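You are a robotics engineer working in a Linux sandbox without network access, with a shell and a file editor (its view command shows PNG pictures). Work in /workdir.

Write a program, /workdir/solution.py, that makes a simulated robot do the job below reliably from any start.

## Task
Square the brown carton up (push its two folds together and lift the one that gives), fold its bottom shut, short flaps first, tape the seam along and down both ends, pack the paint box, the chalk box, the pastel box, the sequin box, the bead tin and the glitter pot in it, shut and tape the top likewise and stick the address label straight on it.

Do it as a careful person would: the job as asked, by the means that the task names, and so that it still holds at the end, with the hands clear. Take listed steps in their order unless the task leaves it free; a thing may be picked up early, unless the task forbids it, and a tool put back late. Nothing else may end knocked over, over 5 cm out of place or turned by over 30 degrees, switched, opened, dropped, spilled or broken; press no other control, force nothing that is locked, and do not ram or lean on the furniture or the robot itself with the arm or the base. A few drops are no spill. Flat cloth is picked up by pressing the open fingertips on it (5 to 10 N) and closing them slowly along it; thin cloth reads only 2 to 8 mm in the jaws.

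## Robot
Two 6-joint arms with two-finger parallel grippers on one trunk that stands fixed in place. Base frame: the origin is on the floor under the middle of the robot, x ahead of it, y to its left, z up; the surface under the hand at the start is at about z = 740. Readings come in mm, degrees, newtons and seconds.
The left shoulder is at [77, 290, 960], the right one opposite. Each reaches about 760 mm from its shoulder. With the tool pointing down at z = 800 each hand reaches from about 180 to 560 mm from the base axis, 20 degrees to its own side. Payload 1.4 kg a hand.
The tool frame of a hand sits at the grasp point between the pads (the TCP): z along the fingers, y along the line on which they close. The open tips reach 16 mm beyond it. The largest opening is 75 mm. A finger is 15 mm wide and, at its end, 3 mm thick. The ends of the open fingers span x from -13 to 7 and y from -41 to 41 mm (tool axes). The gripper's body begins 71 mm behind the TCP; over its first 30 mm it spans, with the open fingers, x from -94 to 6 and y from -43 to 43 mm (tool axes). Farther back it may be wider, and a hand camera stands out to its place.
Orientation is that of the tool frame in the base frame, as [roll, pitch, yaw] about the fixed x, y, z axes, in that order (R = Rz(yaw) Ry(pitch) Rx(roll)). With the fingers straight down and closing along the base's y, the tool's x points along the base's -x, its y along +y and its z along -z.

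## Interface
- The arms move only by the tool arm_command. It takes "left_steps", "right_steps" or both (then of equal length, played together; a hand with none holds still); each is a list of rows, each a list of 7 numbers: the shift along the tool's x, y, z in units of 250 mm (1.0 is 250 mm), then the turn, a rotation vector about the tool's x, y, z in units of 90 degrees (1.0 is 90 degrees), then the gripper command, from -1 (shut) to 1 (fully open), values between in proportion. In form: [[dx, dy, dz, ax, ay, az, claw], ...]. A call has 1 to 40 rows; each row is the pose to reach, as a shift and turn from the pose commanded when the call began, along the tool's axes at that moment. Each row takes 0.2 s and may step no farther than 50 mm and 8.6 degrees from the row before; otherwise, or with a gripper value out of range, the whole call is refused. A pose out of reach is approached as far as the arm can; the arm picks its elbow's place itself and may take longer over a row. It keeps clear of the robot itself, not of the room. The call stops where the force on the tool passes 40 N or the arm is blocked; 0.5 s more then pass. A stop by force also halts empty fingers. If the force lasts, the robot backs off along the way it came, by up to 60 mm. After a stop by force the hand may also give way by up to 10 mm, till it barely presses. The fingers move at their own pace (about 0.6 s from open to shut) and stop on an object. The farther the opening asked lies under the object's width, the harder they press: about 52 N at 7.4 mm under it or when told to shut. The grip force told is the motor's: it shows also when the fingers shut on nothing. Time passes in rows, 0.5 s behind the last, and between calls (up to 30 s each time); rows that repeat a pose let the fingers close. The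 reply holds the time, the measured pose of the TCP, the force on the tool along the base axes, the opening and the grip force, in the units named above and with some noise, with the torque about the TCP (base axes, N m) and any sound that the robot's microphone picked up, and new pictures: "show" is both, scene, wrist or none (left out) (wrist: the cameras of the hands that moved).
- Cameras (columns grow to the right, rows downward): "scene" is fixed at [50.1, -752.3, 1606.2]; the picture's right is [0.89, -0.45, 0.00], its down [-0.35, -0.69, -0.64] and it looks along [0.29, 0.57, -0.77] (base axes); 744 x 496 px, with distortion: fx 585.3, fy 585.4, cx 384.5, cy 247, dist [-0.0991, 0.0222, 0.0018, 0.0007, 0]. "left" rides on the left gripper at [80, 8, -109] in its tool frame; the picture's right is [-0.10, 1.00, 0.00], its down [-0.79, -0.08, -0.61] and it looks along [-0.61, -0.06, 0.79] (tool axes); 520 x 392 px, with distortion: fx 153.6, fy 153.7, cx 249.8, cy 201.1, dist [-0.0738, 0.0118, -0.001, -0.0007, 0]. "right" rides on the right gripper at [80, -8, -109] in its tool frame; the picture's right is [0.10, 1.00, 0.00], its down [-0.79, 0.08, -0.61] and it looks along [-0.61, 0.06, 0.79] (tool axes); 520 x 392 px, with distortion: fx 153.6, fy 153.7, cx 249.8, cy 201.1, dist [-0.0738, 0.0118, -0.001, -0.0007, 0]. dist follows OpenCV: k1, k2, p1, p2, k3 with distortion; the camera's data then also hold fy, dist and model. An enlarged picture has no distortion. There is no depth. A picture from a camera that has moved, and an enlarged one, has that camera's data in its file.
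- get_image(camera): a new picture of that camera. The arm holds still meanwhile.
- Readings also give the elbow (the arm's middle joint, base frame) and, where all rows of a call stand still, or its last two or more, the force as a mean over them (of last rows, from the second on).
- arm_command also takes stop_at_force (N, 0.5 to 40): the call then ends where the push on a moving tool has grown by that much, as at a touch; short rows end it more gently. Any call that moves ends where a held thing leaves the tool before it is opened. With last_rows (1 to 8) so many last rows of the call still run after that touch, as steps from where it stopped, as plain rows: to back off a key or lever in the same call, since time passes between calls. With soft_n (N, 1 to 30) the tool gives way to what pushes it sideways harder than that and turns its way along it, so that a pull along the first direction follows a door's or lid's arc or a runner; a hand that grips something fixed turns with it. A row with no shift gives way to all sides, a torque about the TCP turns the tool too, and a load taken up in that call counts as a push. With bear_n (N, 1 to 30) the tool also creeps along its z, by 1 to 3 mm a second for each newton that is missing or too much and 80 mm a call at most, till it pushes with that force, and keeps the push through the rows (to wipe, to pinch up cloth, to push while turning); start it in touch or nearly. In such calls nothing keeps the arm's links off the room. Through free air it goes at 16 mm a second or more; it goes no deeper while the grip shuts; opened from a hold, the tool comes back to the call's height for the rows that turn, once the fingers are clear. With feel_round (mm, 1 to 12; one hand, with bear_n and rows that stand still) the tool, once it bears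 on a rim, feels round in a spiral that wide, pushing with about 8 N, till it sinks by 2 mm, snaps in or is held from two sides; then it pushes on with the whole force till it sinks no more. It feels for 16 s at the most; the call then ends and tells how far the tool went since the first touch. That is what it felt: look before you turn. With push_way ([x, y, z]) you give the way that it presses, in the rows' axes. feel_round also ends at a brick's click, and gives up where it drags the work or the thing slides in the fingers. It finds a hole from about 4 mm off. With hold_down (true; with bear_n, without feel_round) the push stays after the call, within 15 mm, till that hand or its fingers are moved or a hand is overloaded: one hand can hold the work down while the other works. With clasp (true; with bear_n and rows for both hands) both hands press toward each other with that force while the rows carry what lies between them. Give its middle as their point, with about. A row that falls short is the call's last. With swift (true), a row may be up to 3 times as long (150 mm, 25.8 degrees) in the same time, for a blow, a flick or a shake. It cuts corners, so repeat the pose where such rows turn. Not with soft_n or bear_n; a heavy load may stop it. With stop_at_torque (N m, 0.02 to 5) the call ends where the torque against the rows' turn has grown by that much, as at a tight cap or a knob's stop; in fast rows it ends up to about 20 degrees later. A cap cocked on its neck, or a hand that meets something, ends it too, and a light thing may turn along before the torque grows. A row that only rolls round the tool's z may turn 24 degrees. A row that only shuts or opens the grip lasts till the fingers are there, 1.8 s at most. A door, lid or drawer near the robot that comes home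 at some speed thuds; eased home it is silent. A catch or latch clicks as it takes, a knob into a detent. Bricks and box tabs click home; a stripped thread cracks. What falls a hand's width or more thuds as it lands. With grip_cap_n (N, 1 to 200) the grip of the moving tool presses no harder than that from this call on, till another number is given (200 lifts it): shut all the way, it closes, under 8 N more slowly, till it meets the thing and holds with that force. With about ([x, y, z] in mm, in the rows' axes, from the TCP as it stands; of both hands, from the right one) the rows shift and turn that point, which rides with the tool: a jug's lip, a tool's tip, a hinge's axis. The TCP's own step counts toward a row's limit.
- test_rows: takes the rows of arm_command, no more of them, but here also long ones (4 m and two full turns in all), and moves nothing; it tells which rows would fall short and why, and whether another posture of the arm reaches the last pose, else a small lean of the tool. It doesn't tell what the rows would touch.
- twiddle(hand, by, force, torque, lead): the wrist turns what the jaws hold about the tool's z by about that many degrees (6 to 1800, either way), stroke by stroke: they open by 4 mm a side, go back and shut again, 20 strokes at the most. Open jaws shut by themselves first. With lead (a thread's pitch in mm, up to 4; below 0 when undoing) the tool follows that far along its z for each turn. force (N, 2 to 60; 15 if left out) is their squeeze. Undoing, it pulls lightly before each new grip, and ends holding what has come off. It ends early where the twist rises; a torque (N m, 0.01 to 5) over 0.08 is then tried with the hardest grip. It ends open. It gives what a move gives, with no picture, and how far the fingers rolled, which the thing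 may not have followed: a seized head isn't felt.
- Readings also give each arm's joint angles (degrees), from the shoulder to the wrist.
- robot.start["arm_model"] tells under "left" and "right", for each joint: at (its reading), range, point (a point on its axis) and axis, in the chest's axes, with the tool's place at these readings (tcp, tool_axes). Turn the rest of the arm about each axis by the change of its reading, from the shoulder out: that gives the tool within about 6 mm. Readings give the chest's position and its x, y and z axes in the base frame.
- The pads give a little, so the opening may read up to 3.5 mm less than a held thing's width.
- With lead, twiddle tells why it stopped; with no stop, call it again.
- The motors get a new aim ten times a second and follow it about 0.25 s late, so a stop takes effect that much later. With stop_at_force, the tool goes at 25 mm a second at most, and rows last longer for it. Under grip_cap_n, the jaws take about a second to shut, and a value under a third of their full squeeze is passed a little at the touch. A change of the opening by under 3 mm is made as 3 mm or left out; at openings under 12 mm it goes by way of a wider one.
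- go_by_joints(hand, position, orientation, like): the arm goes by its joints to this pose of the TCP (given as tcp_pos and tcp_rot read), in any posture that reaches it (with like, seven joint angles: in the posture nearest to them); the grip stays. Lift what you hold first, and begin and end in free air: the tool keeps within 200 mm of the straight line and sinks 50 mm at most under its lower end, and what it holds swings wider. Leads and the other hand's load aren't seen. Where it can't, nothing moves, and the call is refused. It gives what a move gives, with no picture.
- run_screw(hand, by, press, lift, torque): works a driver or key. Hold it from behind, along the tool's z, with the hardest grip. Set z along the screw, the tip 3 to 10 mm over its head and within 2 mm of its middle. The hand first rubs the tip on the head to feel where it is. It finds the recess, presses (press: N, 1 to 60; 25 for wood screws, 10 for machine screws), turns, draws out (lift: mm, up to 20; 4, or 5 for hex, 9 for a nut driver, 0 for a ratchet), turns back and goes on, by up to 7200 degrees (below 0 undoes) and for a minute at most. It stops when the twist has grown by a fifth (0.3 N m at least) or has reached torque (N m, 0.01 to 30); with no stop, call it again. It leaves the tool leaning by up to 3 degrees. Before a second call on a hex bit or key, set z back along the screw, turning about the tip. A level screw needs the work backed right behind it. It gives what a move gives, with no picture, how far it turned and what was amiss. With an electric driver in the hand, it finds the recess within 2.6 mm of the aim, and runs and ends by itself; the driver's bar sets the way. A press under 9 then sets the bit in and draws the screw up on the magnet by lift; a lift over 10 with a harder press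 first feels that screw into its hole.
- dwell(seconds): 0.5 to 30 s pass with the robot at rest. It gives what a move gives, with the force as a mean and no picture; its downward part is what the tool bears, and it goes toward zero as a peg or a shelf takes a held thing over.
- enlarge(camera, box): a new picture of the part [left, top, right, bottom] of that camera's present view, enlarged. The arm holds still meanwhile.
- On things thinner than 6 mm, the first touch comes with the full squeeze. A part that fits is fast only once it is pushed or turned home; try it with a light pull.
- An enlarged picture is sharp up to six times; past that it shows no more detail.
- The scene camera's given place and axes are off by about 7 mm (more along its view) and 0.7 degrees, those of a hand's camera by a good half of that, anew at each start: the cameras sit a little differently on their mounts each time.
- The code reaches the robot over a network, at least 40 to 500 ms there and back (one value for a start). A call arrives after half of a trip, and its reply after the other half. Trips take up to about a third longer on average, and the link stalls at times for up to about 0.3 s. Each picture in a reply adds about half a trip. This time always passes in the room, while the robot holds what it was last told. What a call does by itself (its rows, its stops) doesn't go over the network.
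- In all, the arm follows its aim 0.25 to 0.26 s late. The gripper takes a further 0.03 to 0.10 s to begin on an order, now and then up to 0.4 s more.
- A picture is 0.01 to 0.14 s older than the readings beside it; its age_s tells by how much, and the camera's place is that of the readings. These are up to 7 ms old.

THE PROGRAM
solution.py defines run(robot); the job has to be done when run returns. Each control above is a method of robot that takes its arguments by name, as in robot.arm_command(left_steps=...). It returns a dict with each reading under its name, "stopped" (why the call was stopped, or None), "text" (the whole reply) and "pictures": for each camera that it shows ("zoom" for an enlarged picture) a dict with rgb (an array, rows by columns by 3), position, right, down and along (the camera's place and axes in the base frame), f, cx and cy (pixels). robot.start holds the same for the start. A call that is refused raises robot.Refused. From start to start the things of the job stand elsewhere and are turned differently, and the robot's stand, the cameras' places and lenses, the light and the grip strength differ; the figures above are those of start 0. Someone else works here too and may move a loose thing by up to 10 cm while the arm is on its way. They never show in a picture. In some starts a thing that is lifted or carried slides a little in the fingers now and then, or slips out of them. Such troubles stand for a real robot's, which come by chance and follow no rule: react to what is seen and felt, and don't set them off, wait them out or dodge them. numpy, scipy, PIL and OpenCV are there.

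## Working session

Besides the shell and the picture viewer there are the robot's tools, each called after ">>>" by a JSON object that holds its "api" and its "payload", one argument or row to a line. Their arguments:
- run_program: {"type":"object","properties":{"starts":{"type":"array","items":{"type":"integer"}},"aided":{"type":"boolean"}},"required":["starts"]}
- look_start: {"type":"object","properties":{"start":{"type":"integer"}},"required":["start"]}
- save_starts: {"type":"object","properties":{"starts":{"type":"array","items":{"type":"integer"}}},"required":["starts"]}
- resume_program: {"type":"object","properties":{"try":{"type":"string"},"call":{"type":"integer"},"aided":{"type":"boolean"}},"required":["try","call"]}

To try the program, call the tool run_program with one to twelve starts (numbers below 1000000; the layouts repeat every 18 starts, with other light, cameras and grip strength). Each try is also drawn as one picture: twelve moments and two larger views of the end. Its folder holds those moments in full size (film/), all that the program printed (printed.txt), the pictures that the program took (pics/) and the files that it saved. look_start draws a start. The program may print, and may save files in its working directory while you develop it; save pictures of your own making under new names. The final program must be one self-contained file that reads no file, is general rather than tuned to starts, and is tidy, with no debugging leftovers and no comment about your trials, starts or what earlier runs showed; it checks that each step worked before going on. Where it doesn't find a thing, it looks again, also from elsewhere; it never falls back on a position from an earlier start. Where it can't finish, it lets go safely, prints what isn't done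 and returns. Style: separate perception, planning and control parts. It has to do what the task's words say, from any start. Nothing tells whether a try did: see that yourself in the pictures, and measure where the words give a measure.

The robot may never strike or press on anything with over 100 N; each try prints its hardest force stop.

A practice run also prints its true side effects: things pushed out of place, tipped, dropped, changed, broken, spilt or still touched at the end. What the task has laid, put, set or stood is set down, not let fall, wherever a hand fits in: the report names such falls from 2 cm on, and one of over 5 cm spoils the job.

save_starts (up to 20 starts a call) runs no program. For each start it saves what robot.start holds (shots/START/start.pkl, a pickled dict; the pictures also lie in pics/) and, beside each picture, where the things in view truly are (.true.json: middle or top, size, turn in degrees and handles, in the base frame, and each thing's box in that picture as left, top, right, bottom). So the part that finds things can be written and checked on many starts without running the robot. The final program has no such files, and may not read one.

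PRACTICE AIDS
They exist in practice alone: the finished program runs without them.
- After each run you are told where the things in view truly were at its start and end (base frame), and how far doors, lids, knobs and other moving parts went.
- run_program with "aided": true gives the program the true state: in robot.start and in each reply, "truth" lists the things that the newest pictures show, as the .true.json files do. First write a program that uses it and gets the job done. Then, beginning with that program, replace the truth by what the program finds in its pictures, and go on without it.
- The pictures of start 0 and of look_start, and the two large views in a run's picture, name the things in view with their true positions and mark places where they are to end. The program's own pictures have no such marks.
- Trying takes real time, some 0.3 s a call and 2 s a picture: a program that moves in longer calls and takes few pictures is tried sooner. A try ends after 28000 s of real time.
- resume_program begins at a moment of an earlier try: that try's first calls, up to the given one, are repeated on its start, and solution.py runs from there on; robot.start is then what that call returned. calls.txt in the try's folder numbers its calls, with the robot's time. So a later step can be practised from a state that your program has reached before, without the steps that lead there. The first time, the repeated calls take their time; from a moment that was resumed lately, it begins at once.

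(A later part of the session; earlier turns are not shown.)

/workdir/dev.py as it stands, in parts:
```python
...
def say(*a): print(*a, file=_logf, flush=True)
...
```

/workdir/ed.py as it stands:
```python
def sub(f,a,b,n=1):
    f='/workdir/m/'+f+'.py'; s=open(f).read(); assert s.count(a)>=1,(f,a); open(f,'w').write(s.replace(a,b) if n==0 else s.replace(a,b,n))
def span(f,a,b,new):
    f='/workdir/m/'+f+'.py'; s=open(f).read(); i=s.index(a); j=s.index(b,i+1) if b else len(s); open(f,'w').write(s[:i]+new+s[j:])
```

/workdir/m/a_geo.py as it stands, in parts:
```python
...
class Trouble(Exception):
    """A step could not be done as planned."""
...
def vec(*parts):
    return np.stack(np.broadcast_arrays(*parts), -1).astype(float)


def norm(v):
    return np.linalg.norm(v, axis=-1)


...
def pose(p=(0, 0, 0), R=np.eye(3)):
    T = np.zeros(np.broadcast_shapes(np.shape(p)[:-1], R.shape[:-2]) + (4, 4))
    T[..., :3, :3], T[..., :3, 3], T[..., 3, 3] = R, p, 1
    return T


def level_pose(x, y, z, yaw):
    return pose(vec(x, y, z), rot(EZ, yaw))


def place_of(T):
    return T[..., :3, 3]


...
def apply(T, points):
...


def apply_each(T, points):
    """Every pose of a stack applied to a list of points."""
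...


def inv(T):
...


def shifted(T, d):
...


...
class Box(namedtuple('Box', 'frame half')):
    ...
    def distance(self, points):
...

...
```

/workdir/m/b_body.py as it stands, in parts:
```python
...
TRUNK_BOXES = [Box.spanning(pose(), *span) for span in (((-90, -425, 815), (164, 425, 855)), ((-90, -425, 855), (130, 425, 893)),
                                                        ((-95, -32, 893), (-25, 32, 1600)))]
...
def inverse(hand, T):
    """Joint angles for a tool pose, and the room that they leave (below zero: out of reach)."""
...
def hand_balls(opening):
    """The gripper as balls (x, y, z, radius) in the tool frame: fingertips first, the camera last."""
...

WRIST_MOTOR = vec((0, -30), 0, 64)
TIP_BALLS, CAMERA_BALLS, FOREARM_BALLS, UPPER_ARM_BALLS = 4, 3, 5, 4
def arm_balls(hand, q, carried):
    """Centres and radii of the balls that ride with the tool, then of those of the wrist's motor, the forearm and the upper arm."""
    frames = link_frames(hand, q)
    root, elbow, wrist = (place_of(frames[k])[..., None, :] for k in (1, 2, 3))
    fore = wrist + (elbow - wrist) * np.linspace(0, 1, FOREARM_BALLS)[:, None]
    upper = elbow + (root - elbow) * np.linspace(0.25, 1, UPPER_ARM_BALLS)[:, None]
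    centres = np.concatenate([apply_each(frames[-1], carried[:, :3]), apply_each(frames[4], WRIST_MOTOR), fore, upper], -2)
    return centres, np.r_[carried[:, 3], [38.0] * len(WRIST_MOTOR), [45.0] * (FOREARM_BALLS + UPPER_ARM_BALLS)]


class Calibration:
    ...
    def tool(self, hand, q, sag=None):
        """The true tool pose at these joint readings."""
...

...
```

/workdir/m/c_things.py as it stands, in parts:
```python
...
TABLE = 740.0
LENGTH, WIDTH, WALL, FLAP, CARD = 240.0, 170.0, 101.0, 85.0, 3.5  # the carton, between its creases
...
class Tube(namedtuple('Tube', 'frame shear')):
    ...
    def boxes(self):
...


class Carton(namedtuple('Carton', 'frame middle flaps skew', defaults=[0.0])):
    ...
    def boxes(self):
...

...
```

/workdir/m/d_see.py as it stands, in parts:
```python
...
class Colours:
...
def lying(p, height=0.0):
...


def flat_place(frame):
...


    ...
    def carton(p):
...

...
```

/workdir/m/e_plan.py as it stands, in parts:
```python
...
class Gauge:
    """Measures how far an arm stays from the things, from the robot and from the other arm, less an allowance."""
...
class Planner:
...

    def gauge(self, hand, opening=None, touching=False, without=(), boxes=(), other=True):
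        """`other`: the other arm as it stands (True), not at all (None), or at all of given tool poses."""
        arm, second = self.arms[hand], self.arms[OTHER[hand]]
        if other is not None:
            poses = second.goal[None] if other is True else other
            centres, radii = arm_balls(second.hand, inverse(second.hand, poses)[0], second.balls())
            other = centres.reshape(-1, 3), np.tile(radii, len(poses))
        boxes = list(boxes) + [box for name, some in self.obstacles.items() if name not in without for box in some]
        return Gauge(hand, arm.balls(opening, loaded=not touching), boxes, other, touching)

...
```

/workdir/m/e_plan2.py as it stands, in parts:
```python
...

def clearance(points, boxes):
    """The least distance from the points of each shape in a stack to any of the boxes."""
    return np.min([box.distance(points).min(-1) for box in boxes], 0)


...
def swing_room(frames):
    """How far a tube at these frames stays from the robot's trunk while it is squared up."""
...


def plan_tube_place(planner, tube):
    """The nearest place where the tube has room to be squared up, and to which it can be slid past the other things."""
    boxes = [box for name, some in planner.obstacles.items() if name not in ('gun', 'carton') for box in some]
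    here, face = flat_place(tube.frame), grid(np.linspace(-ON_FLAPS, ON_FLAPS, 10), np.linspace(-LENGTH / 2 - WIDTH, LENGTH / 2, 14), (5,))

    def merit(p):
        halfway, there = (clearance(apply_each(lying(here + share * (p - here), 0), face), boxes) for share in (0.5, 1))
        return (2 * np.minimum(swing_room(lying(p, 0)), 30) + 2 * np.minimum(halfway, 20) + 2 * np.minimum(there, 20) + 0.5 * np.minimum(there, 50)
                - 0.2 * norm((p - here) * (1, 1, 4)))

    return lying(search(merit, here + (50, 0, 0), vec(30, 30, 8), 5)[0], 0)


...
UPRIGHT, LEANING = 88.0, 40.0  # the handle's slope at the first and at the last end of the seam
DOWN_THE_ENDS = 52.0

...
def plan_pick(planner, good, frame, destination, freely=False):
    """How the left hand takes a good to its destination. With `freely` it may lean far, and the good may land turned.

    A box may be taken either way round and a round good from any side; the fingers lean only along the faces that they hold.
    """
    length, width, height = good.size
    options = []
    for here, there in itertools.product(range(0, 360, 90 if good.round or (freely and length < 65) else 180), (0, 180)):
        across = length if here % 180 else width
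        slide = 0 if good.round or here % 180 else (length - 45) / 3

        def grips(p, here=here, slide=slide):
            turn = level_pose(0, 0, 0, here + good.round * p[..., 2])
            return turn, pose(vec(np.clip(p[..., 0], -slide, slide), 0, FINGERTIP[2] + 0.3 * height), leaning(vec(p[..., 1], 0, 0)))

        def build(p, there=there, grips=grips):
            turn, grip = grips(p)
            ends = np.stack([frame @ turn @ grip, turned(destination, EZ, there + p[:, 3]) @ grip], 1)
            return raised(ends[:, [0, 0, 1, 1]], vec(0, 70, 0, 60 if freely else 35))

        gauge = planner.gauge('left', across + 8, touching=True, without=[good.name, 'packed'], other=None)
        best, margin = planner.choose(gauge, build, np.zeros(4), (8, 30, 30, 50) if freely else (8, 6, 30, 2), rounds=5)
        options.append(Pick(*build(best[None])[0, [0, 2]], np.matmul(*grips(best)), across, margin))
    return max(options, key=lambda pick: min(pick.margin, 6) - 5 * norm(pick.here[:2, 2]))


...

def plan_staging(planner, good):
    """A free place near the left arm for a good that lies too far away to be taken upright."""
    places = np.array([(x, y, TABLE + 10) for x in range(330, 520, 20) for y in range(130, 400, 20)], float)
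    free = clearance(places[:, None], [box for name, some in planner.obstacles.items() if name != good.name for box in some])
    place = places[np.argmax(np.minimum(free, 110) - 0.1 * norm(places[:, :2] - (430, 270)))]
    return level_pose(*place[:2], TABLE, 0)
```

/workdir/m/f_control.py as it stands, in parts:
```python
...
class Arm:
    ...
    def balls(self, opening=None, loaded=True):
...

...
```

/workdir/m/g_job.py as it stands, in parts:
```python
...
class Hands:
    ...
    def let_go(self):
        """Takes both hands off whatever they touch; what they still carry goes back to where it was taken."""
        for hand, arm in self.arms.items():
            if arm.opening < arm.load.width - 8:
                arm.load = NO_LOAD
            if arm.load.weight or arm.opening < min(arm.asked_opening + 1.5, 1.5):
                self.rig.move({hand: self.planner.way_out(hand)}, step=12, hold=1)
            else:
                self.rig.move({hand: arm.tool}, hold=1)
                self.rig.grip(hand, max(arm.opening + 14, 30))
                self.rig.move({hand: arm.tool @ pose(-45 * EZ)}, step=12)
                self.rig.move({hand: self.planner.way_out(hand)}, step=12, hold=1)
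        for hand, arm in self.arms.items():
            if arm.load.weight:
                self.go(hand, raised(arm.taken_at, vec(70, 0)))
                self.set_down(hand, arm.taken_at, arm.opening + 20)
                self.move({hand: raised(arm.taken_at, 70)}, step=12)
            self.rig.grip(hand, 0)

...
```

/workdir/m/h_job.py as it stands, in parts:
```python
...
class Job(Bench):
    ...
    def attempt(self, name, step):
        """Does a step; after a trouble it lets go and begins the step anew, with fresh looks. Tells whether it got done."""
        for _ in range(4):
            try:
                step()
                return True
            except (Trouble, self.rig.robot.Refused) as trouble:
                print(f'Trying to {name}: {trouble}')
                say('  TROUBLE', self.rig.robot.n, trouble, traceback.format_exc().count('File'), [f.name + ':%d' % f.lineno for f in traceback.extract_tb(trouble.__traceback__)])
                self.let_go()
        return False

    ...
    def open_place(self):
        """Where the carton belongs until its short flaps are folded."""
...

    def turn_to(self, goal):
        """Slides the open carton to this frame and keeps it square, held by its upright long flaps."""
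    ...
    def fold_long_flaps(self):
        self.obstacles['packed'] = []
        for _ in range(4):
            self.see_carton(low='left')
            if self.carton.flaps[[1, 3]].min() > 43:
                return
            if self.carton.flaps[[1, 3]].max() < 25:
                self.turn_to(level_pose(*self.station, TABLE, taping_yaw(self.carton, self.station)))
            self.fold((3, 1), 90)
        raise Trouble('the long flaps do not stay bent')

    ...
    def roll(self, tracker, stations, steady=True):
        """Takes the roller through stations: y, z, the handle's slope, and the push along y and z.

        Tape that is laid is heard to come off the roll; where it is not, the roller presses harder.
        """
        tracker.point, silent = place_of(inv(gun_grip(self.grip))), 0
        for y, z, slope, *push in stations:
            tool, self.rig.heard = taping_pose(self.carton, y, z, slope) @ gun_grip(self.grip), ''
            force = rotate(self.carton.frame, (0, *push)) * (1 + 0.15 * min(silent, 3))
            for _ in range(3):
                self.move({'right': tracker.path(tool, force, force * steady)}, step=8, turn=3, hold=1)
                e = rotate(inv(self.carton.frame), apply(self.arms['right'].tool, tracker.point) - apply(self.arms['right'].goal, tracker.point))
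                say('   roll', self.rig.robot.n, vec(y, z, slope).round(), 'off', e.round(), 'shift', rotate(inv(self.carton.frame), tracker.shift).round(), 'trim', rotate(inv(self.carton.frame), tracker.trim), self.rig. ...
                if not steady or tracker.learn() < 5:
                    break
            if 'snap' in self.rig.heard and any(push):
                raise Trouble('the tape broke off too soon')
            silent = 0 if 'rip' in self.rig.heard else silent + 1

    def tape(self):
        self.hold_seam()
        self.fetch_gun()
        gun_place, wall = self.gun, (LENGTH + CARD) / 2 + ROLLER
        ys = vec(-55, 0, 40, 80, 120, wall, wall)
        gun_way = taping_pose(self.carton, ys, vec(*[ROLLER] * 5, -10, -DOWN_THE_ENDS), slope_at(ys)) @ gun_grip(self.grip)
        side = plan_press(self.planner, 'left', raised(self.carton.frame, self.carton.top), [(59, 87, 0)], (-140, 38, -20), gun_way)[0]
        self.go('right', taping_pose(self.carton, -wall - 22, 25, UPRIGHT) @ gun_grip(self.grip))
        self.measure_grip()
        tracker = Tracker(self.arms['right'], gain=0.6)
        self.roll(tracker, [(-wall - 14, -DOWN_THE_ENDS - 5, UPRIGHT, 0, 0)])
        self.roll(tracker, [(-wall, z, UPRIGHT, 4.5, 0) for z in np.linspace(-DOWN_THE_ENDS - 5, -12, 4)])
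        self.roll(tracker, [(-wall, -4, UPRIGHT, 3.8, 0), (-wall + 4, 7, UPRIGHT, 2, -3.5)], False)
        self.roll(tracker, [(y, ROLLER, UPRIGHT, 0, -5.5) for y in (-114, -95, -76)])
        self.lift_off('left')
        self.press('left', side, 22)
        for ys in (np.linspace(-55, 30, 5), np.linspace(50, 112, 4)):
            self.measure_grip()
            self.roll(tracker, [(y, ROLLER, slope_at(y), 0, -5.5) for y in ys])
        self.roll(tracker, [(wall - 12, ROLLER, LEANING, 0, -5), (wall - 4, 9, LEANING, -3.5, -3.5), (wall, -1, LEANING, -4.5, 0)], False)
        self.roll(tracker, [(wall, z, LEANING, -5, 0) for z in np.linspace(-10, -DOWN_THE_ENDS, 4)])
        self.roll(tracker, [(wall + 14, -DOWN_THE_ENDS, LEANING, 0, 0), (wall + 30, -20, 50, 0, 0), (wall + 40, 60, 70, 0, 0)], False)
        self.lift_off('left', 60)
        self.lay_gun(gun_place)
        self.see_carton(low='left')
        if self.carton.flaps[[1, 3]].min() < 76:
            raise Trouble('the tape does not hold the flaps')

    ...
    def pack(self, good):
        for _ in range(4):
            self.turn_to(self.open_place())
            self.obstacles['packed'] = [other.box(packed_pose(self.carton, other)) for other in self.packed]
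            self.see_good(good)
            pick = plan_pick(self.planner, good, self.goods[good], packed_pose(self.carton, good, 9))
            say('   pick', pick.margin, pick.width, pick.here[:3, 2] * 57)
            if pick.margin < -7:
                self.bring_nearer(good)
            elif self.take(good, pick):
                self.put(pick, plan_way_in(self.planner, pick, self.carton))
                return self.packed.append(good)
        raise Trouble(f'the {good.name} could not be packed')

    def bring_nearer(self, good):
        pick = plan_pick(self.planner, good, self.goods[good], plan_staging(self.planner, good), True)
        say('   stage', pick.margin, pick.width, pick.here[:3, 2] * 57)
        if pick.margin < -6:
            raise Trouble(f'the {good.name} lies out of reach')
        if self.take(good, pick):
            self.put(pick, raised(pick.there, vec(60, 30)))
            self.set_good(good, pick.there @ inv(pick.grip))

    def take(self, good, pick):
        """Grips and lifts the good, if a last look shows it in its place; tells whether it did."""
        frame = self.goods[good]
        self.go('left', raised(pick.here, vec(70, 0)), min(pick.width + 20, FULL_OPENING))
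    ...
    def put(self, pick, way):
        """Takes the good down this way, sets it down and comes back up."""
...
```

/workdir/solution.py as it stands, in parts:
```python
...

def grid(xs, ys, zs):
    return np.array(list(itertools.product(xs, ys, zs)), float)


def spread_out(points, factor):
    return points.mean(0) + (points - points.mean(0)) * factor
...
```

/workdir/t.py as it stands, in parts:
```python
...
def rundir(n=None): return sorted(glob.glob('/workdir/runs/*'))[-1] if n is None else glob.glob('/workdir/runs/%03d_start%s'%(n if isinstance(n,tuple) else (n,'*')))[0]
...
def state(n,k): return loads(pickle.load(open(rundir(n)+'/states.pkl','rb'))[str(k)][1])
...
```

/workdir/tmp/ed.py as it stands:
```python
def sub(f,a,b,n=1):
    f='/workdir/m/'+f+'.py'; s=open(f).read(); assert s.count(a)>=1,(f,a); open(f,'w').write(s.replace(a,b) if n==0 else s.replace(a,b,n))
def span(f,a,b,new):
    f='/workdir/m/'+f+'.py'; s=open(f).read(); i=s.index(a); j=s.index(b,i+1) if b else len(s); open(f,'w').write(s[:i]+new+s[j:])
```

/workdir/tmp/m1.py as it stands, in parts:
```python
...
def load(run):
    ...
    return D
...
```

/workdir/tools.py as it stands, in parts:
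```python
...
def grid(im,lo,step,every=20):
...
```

```bash
cd /workdir && ./py - <<'E'
from ed import *
sub('e_plan2',"def clearance(points, boxes):","""def grid(xs, ys, zs):
    return np.array(list(itertools.product(xs, ys, zs)), float)


def clearance(points, boxes):""")
sub('g_job',"if arm.load.weight or arm.opening < min(arm.asked_opening + 1.5, 1.5):","if arm.load.weight or arm.opening < arm.asked_opening + 1.5:")
sub('e_plan2',"DOWN_THE_ENDS = 52.0","DOWN_THE_ENDS = 48.0")
sub('h_job',"-DOWN_THE_ENDS - 5","-DOWN_THE_ENDS",0)
sub('h_job',"if 'snap' in self.rig.heard and any(push):","if 'snap' in self.rig.heard and any(push) and z > -33:")
sub('e_plan2',"planner.gauge('left', across + 8, touching","planner.gauge('left', across + 14, touching")
sub('e_plan2',"lying(here + share * (p - here), 0)","lying(here + share * (p - here))")
sub('e_plan2',"swing_room(lying(p, 0))","swing_room(lying(p))")
sub('e_plan2',"vec(30, 30, 8), 5)[0], 0)","vec(30, 30, 8))[0])")
E
./py - <<'E'
from t import *
for s in (0,6):
    j,_,_=state((80,s),2); print(flat_place(j.tube.frame),swing_room(j.tube.frame)); t0=time.time(); g=plan_tube_place(j.planner,j.tube); print(flat_place(g),swing_room(g),time.time()-t0,flat_place(j.sheet))
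E
LIM=-3 ./id 0,2,4,6,8 1,3,5,7
```

```text
[ 256.  -109.7    1.9] -52.35885291325155
[ 331.1 -115.2    0.1] 30.15268439347281 0.5778613090515137 [ 539.6 -148.6  -94.4]
[313.4 115.   14.7] -44.25180936838194
[335.3  62.8   1. ] 30.794685415331486 0.610309362411499 [599.2  80.8 -92. ]
layout 0
8    pick -7.481822631334673 45 [ 12.3  -0.6 -55.7]
8    stage 27.582322882196728 45 [  1.1  -0.1 -57. ]
8    pick -7.481822631334673 45 [ 12.3   0.  -55.7]
8    stage 27.449881358317803 45 [  0.   0. -57.]
8    pick -7.481822631334673 45 [ 12.3   0.  -55.7]
8    stage 27.44988135831803 45 [  0.   0. -57.]
8    pick -7.481822631334673 45 [ 12.3   0.  -55.7]
8    stage 27.44988135831803 45 [  0.   0. -57.]
  FAIL 8 pack the paint box Trouble('the paint box could not be packed') [('<lambda>', 19), ('pack', 416)]
  station [ 391.1 -100. ] calls 270 rows 2742 pics 71 80s
layout 2
8    pick -10.76770482251311 45 [  3.2  12.7 -55.5]
8    stage 22.948764266980564 45 [  1.    4.  -56.8]
8    pick -10.76770482251311 45 [ 13.1   0.1 -55.5]
8    stage 16.5939957619575 45 [  3.8   0.  -56.9]
8    pick -10.76770482251311 45 [  4.7  12.2 -55.5]
8    stage 17.65953386835166 45 [ -0.4  -1.1 -57. ]
8    pick -10.76770482251311 45 [ 13.1   0.1 -55.5]
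8    stage 16.5939957619575 45 [  3.8   0.  -56.9]
  FAIL 8 pack the paint box Trouble('the paint box could not be packed') [('<lambda>', 19), ('pack', 416)]
  station [425. -50.] calls 265 rows 2753 pics 71 74s
layout 4
8    pick -8.229498315576144 45 [ 11.7  -4.7 -55.6]
8    stage 17.21367623156715 45 [  0.1  -0.1 -57. ]
8    pick -8.121948237202872 45 [ -7.2  10.6 -55.6]
8    stage 27.449881358317917 45 [  0.  -0. -57.]
8    pick -8.229498315576144 45 [ 12.6   0.  -55.6]
8    stage 27.449881358317917 45 [  0.   0. -57.]
8    pick -8.229498315576144 45 [ 12.6   0.  -55.6]
8    stage 27.449881358317917 45 [  0.   0. -57.]
  FAIL 8 pack the paint box Trouble('the paint box could not be packed') [('<lambda>', 19), ('pack', 416)]
  station [425. -90.] calls 266 rows 2742 pics 71 68s
layout 6
8    pick -11.376047895735937 45 [ 12.9   2.  -55.5]
8    stage 27.44988135831803 45 [  0.   0. -57.]
8    pick -11.376047895735937 45 [ 13.    0.  -55.5]
8    stage 27.44988135831803 45 [  0.   0. -57.]
8    pick -11.376047895735937 45 [ 13.    0.  -55.5]
8    stage 27.44988135831803 45 [  0.   0. -57.]
8    pick -11.376047895735937 45 [ 13.    0.  -55.5]
8    stage 27.44988135831803 45 [  0.   0. -57.]
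  FAIL 8 pack the paint box Trouble('the paint box could not be packed') [('<lambda>', 19), ('pack', 416)]
  station [425. -40.] calls 284 rows 2810 pics 75 86s
layout 8
8    pick -11.376047895735937 45 [  4.9  12.1 -55.5]
8    stage 15.872512713912528 45 [  2.8   6.8 -56.5]
8    pick -11.510496514215859 45 [ -5.8 -11.4 -55.5]
8    stage 15.874256864416424 45 [ -3.3  -6.6 -56.5]
8    pick -11.510496514215859 45 [ -5.7 -11.5 -55.5]
8    stage 16.009649981703802 45 [ -3.4  -6.9 -56.5]
8    pick -11.341319166293559 45 [ 13.2   0.3 -55.4]
8    stage 14.443717564492147 45 [  8.2   0.2 -56.4]
  FAIL 8 pack the paint box Trouble('the paint box could not be packed') [('<lambda>', 19), ('pack', 416)]
  station [425. -40.] calls 268 rows 2803 pics 73 71s
layout 1
8    pick -5.5425685728839795 45 [  2.1 -11.9 -55.7]
    8 l reach into the carton room 16@3 free -5@6 [ -1.  -1.   4.  -4.   1.   2.  10. -15.] 
9    pick -6.173442446348613 52 [  3.1   0.5 -56.9]
    9 l reach into the carton room 7@6 free -5@6 [  2.  -0.   3.  -6.  -1.  -1.   9. -16.] 
10    pick -2.6745835085262755 48 [  5.   -1.5 -56.8]
11    pick -34.40987847720834 45 [  6.7   1.5 -56.6]
11    stage 7.860478060698474 45 [ 35.3   8.2 -44. ]
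12    pick -2.2364749527591847 52 [ -0.9  -0.9 -57. ]
    18 l press on the carton room 21@0 free -3@1 [-162.   46.   21.] 
  station [ 425. -120.] calls 489 rows 4904 pics 127 137s
layout 3
8    pick -11.385497129872519 45 [  0.5  13.2 -55.5]
8    stage 15.441805591979232 45 [  0.3   7.2 -56.5]
8    pick -11.286728987214978 45 [ -6.1 -11.8 -55.4]
8    stage 15.339606354105072 45 [ -3.5  -6.7 -56.5]
8    pick -11.341319166293559 45 [ 13.2   0.3 -55.4]
8    stage 14.485116547385033 45 [  7.3   0.2 -56.5]
8    pick -11.286728987214978 45 [ -6.3 -11.7 -55.4]
8    stage 14.687396960065783 45 [ -3.3  -6.1 -56.6]
  FAIL 8 pack the paint box Trouble('the paint box could not be packed') [('<lambda>', 19), ('pack', 416)]
  station [425. -40.] calls 267 rows 2844 pics 71 78s
layout 5
8    pick -11.376047895735937 45 [ 10.6  -7.7 -55.5]
8    stage 27.534264270676736 45 [  0.6  -0.4 -57. ]
8    pick -11.376047895735937 45 [ 13.    0.2 -55.5]
8    stage 27.686288134968514 45 [  2.   0. -57.]
8    pick -11.376047895735937 45 [ 13.   -0.1 -55.5]
8    stage 27.70586891571846 45 [  2.2  -0.  -57. ]
8    pick -11.376047895735937 45 [ 13.    0.4 -55.5]
8    stage 27.645044151026774 45 [  1.7   0.  -57. ]
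  FAIL 8 pack the paint box Trouble('the paint box could not be packed') [('<lambda>', 19), ('pack', 416)]
  station [419.4 -40. ] calls 267 rows 2656 pics 71 69s
layout 7
8    pick -8.803854040571238 45 [  4.3 -11.9 -55.6]
8    stage 13.43490142577928 45 [  7.6 -20.8 -52.5]
8    pick -8.718646232441024 45 [ -5.4 -11.6 -55.5]
8    stage 14.199080106994497 45 [ -0.1  -0.3 -57. ]
8    pick -8.718646232441024 45 [ -7.1 -10.7 -55.5]
8    stage 13.472287188706247 45 [  2.1   3.2 -56.9]
8    pick -8.718646232441024 45 [  6.9  10.8 -55.5]
8    stage 14.327695322697345 45 [  2.7   4.1 -56.8]
  FAIL 8 pack the paint box Trouble('the paint box could not be packed') [('<lambda>', 19), ('pack', 416)]
  station [ 425. -100.] calls 267 rows 2845 pics 73 71s
```

```bash
cd /workdir && grep -c "leant" runs/080_start[12]/dev.txt; grep -h "leant" runs/07*/dev.txt runs/080*/dev.txt | sed 's/  ! [0-9]* arm_command//' | sort | uniq -c | sort -rn | head; RUN=080_start2 N=24 ./L "== 8" | grep -v fit; ./py - <<'E'
from t import *
for s in (1,2):
  log=pickle.load(open(rundir((80,s))+'/log.pkl','rb')); st=pickle.load(open(rundir((80,s))+'/states.pkl','rb'))
  for k in range(8,14):
    j=state((80,s),k+1)[0]; best=(99,)
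    for n,_,_,r in log:
        if st[str(k)][0]<n<=st[str(k+1)][0] and 'left_tcp_pos' in r:
            T=j.rig.calibration.tool('left',inverse('left',pose(r['left_tcp_pos'],Rotation.from_euler('xyz',r['left_tcp_rot'],degrees=True).as_matrix()))[0])
            c,rad=arm_balls('left',inverse('left',T)[0],hand_balls(r['left_opening'])); m=len(hand_balls(0))
            d=np.array([b.distance(c[m:m+2])-rad[m:m+2] for b in j.carton.boxes()])
            if d.min()<best[0]: best=(d.min().round(),n,d.min(1).argmin(),apply(inv(j.carton.frame),c[m]).round(),r['left_wrist_force'])
    print(s,k,best)
E
```

```text
runs/080_start1/dev.txt:0
runs/080_start2/dev.txt:0
      2  the left forearm leant on something, up to 18 N
      2  the left forearm leant on something, up to 15 N
      2  the left forearm leant on something, up to 11 N
      1  the left forearm leant on something, up to 9 N
      1  the left forearm leant on something, up to 19 N
      1  the left forearm leant on something, up to 16 N
      1  the left forearm leant on something, up to 14 N
      1  the left forearm leant on something, up to 13 N
      1  the left forearm leant on something, up to 12 N
runs/080_start2
== 8 pack the paint box call 332 t 855 real 796
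 mv 333 l [312 60 1078] err [-0 1 0] 0d F [-2 1 -1] w [0 0 0] o 0.0
 mv 335 r [316 -157 1075] err [1 -0 -1] 0d F [-1 0 -1] w [0 0 0] o 0.0
 SEE 336 carton [399.2 -49.7 -27.9] [0 0 0 0] sk 0 | T90 mid [399.5 -50.5 792 ] yaw -28.1 bt:1 ft:1 lt:0 lw:88 rt:-0
 mv 337 l [451 209 894] err [-1 -2 3] 1d F [-0 -0 -0] w [0 0 0] o 0.0
 SEE 338 good paint box [487.7 205.7 76 ] err [-3.3 1.7 0 ]
 pick 2.1021319832547185 45 [0.2 0.9 -57 ]
 mv 339 l [487 204 820] err [-1 -2 1] 0d F [1 0 1] w [0 0 0] o 65.2
 last look [1.2 -0.7 0 ] 0.65 0.97 [-2.1 0.9 0.6]
 mv 341 l [488 204 752] err [-1 -1 4] 0d F [-0 -0 1] w [0 0 0] o 65.2
 mv 342 l [489 204 751] err [-0 -1 3] 0d F [-1 0 1] w [0 0 0] o 44.3
 mv 343 l [486 205 813] err [-3 -1 -5] 1d F [-0 0 -2] w [0 0 0] o 44.3
 mv 344 l [432 -68 958] err [-1 2 -3] 1d F [-0 -1 -1] w [0 0 0] o 44.3
 mv 345 l [428 -67 790] err [-2 -0 1] 0d F [-7 9 -0] w [0 0 0] o 44.3
 mv 346 l [430 -68 775] err [-1 -1 4] 0d F [1 -0 -0] w [0 0 0] o 44.3
 mv 347 l [429 -67 762] err [-2 0 5] 0d F [-1 1 2] w [0 0 0] o 44.3
 mv 348 l [428 -67 761] err [-2 0 4] 0d F [-2 2 1] w [0 0 0] o 52.2
 mv 349 l [434 -70 958] err [0 0 -3] 1d F [6 -7 2] w [0 0 0] o 52.2
 mv 350 l [433 -70 958] err [-1 -0 -4] 1d F [-0 0 -0] w [0 0 0] o 0.0
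== 9 pack the chalk box call 350 t 906 real 858
 mv 351 l [311 47 1078] err [-0 -2 -1] 1d F [4 -3 5] w [0 0 0] o 0.0
1 8 (np.float64(-4.0), 372, np.int64(8), array([ 58., -77., 212.]), [-0.7, 0.4, 2.3])
1 9 (np.float64(-10.0), 391, np.int64(8), array([ 55.,  37., 189.]), [-1.1, -0.6, 1.0])
1 10 (np.float64(-3.0), 411, np.int64(8), array([ 54.,  32., 208.]), [0.2, 1.0, 1.0])
1 11 (np.float64(15.0), 461, np.int64(8), array([ 59., -76., 237.]), [0.2, -1.1, 0.3])
1 12 (np.float64(42.0), 480, np.int64(8), array([ 56., -68., 266.]), [-0.1, -0.6, -1.2])
1 13 (np.float64(12.0), 498, np.int64(8), array([ 53.,  35., 230.]), [0.2, 0.5, 0.7])
2 8 (np.float64(-9.0), 348, np.int64(8), array([ 64., -67., 211.]), [-2.1, 1.6, -0.2])
2 9 (np.float64(-12.0), 366, np.int64(8), array([ 57.,  41., 189.]), [-1.7, 1.6, 0.1])
2 10 (np.float64(-6.0), 390, np.int64(8), array([ 55.,  35., 206.]), [1.1, 0.7, 0.3])
2 11 (np.float64(18.0), 408, np.int64(8), array([ 64., -59., 242.]), [-1.4, 1.4, 0.5])
2 12 (np.float64(39.0), 444, np.int64(8), array([ 63., -58., 264.]), [-1.3, 1.7, -0.2])
2 13 (np.float64(11.0), 462, np.int64(8), array([ 56.,  37., 230.]), [0.4, 0.5, 0.4])
```

```bash
cd /workdir && ./py - <<'E'
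from ed import *
sub('b_body',"vec((0, -30), 0, 64)","vec((0, -30), 0, 54)")
sub('b_body',"[38.0] * len","[32.0] * len")
E
./py - <<'E'
from t import *
j=state((80,0),9)[0]; C=j.carton._replace(frame=level_pose(339.5,-92,TABLE,-28.7))
for p,e in (([234.6, 100.6, 788.7],[-178.3, 2.4, 135.1]),([239.5, 96.3, 786.4],[-178.7, 3.8, 135.3]),([218.9, 119.0, 767.4],[-178.6, -3.1, 134.7])):
    T=j.rig.calibration.tool('left',inverse('left',pose(p,Rotation.from_euler('xyz',e,degrees=True).as_matrix()))[0])
    c,rad=arm_balls('left',inverse('left',T)[0],hand_balls(72)); m=len(hand_balls(0))
    print(np.array([b.distance(c[m:m+2])-rad[m:m+2] for b in C.boxes()]).min(0), c[m])
E
LIM=-4 ./id 0,2,6 1,3,8 14
```

```text
[-13.6  16.4] [307.8  31.4 948.1]
[-13.8  16.2] [309.   29.3 947.9]
[-24.  -13.1] [302.6  38.  918.2]
layout 0
8    pick -0.0972044174598139 45 [  4.8  -0.2 -56.8]
9    pick -8.351551189602013 52 [ -1.5   1.9 -56.9]
9    stage -8.4165689134006 52 [ -1.5   1.8 -57. ]
  FAIL 9 pack the chalk box Trouble('the chalk box lies out of reach') [('<lambda>', 19), ('pack', 412), ('bring_nearer', 422)]
  station [ 391.1 -100. ] calls 232 rows 2584 pics 62 70s
layout 2
8    pick -1.0740562685774009 45 [  2.4   9.5 -56.2]
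9    pick -3.880416087753499 52 [  0.  -0. -57.]
10    pick -0.8235494008617721 48 [  0.2   1.7 -57. ]
11    pick -1.8353572742489441 45 [  4.8  -0.7 -56.8]
12    pick -7.897227531606717 52 [ 10.4 -11.7 -54.8]
12    stage 13.382409979209026 52 [ 32.1  15.7 -44.4]
12    pick -2.19695554293034 52 [ -0.8  -1.6 -57. ]
  station [425. -50.] calls 307 rows 3269 pics 83 73s
layout 6
8    pick -1.8460364776896334 45 [  9.3   1.5 -56.2]
9    pick -3.940738959249277 52 [ -0.1   0.2 -57. ]
10    pick -0.8559928904004401 48 [ -0.4   1.5 -57. ]
11    pick -0.0019047938777561058 45 [  0.2  -0.6 -57. ]
12    pick -2.199476106299521 52 [ -1.1   2.  -57. ]
  station [425. -40.] calls 312 rows 3366 pics 83 90s
layout 1
8    pick -0.3753416058400454 45 [  0.6  -3.4 -56.9]
9    pick -2.5964577193319975 52 [ -3.2  -0.6 -56.9]
10    pick -0.018713586314927255 48 [ -2.9   0.9 -56.9]
11    pick -34.40987847720834 45 [  6.7   1.5 -56.6]
11    stage 7.860478060698474 45 [ 35.3   8.2 -44. ]
12    pick -2.2364749527591847 52 [ -0.9  -0.9 -57. ]
  station [ 425. -120.] calls 309 rows 3254 pics 85 85s
layout 3
8    pick -1.8460364776896334 45 [  0.3   9.4 -56.2]
9    pick -3.940738959249277 52 [ -0.3   0.  -57. ]
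10    pick -0.8559928904004401 48 [ -1.2   1.  -57. ]
12    pick -2.21007848033247 52 [  0.    2.1 -57. ]
13    pick -22.519174396422734 42 [  8.9   9.8 -55.4]
13    stage 9.389331882489394 42 [ 38.   14.9 -39.7]
  station [425. -40.] calls 309 rows 3318 pics 83 85s
layout 8
8    pick -1.8460364776896334 45 [  3.5   8.7 -56.2]
9    pick -3.940738959249277 52 [ -0.3   0.1 -57. ]
10    pick -0.8559928904004401 48 [ -1.   -1.2 -57. ]
11    pick -31.057430113919505 45 [ 16.9  -6.5 -54. ]
11    stage 12.134110684934129 45 [ 36.3 -13.9 -41.7]
12    pick -4.303168372132568 52 [  6.   13.9 -54.9]
  station [425. -40.] calls 310 rows 3293 pics 85 76s
```

```bash
cd /workdir && ./py - <<'E'
from ed import *
sub('e_plan2',"def plan_staging(planner, good):","""def plan_aside(planner, carton, point):
    \"\"\"A free place near the standing carton that is farther from this point.\"\"\"
    frames = shifted(carton.frame, grid(range(-30, 61, 15), range(-75, 1, 15), (0,)))
    shell = grid((-WIDTH / 2, 0, WIDTH / 2), np.linspace(-LENGTH / 2, LENGTH / 2, 5), (10, 100, 190))
    free = clearance(apply_each(frames, shell), planner.boxes(['carton', 'packed']) + TRUNK_BOXES)
    return frames[np.argmax(5 * np.minimum(free, 25) + norm(place_of(frames) - point))]


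def plan_staging(planner, good):""")
sub('e_plan',"    def gauge(self, hand, opening=None","""    def boxes(self, without):
        return [box for name, some in self.obstacles.items() if name not in without for box in some]

    def gauge(self, hand, opening=None""")
sub('e_plan',"""        boxes = list(boxes) + [box for name, some in self.obstacles.items() if name not in without for box in some]
        return Gauge(hand, arm.balls(opening, loaded=not touching), boxes, other, touching)""","""        return Gauge(hand, arm.balls(opening, loaded=not touching), list(boxes) + self.boxes(without), other, touching)""")
sub('e_plan2',"[box for name, some in planner.obstacles.items() if name not in ('gun', 'carton') for box in some]","planner.boxes(['gun', 'carton'])",0)
sub('e_plan2',"[box for name, some in planner.obstacles.items() if name != good.name for box in some]","planner.boxes([good.name])")
span('h_job',"    def bring_nearer","        if self.take(good, pick):\n            self.put(pick, raised","""    def bring_nearer(self, good):
        \"\"\"Sets a good that is too far away or hemmed in where it is easy to take; the carton makes way if need be.\"\"\"
        for attempt in range(3):
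            pick = plan_pick(self.planner, good, self.goods[good], plan_staging(self.planner, good), True)
            say('   stage', pick.margin, pick.width, pick.here[:3, 2] * 57)
            if pick.margin >= -5:
                break
            if attempt == 2:
                raise Trouble(f'the {good.name} lies out of reach')
            self.obstacles['packed'] = []
            self.turn_to(plan_aside(self.planner, self.carton, place_of(self.goods[good])))
""")
sub('h_job',"        for _ in range(4):\n            self.turn_to(self.open_place())\n            self.obstacles['packed']","        for _ in range(4):\n            self.obstacles['packed'] = []\n            self.turn_to(self.open_place())\n            self.obstacles['packed']")
sub('h_job',"            self.obstacles['packed'] = []\n            self.turn_to(plan_aside","            self.turn_to(plan_aside")
sub('h_job',"        for _ in range(4):\n            self.obstacles['packed'] = []\n            self.turn_to(self.open_place())","        for _ in range(4):\n            self.turn_to(self.open_place())")
E
LIM=-4 ./id 0 4,5,7
```

```text
layout 0
8    pick -0.0972044174598139 45 [  4.8  -0.2 -56.8]
9    pick -8.351551189602013 52 [ -1.5   1.9 -56.9]
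9    stage -8.4165689134006 52 [ -1.5   1.8 -57. ]
9    stage 9.729201795991067 52 [ -7.4   9.2 -55.8]
9    pick -3.059521475193751 52 [ -2.7  -0.1 -56.9]
10    pick -0.8486744397103365 48 [ -4.6   3.9 -56.7]
12    pick -8.481371101468415 52 [  2.2 -18.6 -53.8]
12    stage 11.218321604229729 52 [ 15.4 -36.2 -41.3]
12    pick -2.172602998484166 52 [ -0.7   1.9 -57. ]
  station [ 391.1 -100. ] calls 523 rows 5205 pics 133 167s
layout 4
8    pick -0.08997488646509666 45 [  6.   -2.4 -56.6]
9    pick -3.2523999119461777 52 [  0.4   2.  -57. ]
10    pick -0.05866199238611358 48 [ -1.4   1.7 -57. ]
11    pick -30.506588230560595 45 [  4.7  -5.8 -56.5]
11    stage 12.483694823974187 45 [ 18.3 -22.6 -49.1]
12    pick -2.139601709721081 52 [  0.3   0.8 -57. ]
13    pick -19.424042454219943 42 [  7.7  -9.9 -55.6]
13    stage 14.007281840023573 42 [ 39.6  -5.8 -40.6]
  station [425. -90.] calls 499 rows 4956 pics 129 140s
layout 5
8    pick -1.8460364776896334 45 [  7.6  -5.5 -56.2]
9    pick -3.940738959249277 52 [ -0.3   0.1 -57. ]
10    pick -0.8753144544607601 48 [  0.6  -1.1 -57. ]
11    pick -0.0009166846013819452 45 [  1.2   2.7 -56.9]
12    pick -9.422236783794375 52 [  6.1  13.2 -55.1]
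12    stage 11.407979869066196 52 [ 31.9  11.5 -45.8]
12    pick -2.1950443413910676 52 [ -0.   -3.1 -56.9]
  station [419.4 -40. ] calls 487 rows 4816 pics 125 140s
layout 7
8    pick -4.1767656586487405 45 [  0.8  -2.3 -56.9]
9    pick -3.373548302348425 52 [ -2.1   0.  -57. ]
10    pick -0.5087159655481734 48 [ -3.5  -0.6 -56.9]
11    pick -79.81153984490732 45 [  0.1   1.4 -57. ]
11    stage -4.634498194677469 60 [ 40.   -2.1 -40.5]
11    pick -0.4199855068007805 45 [ -0.2  -4.2 -56.8]
12    pick -2.0379602462004414 52 [ -1.8   3.5 -56.9]
  station [ 425. -100.] calls 486 rows 4892 pics 127 131s
```

```bash
cd /workdir; ./mk
```

```text
02:51:50
```

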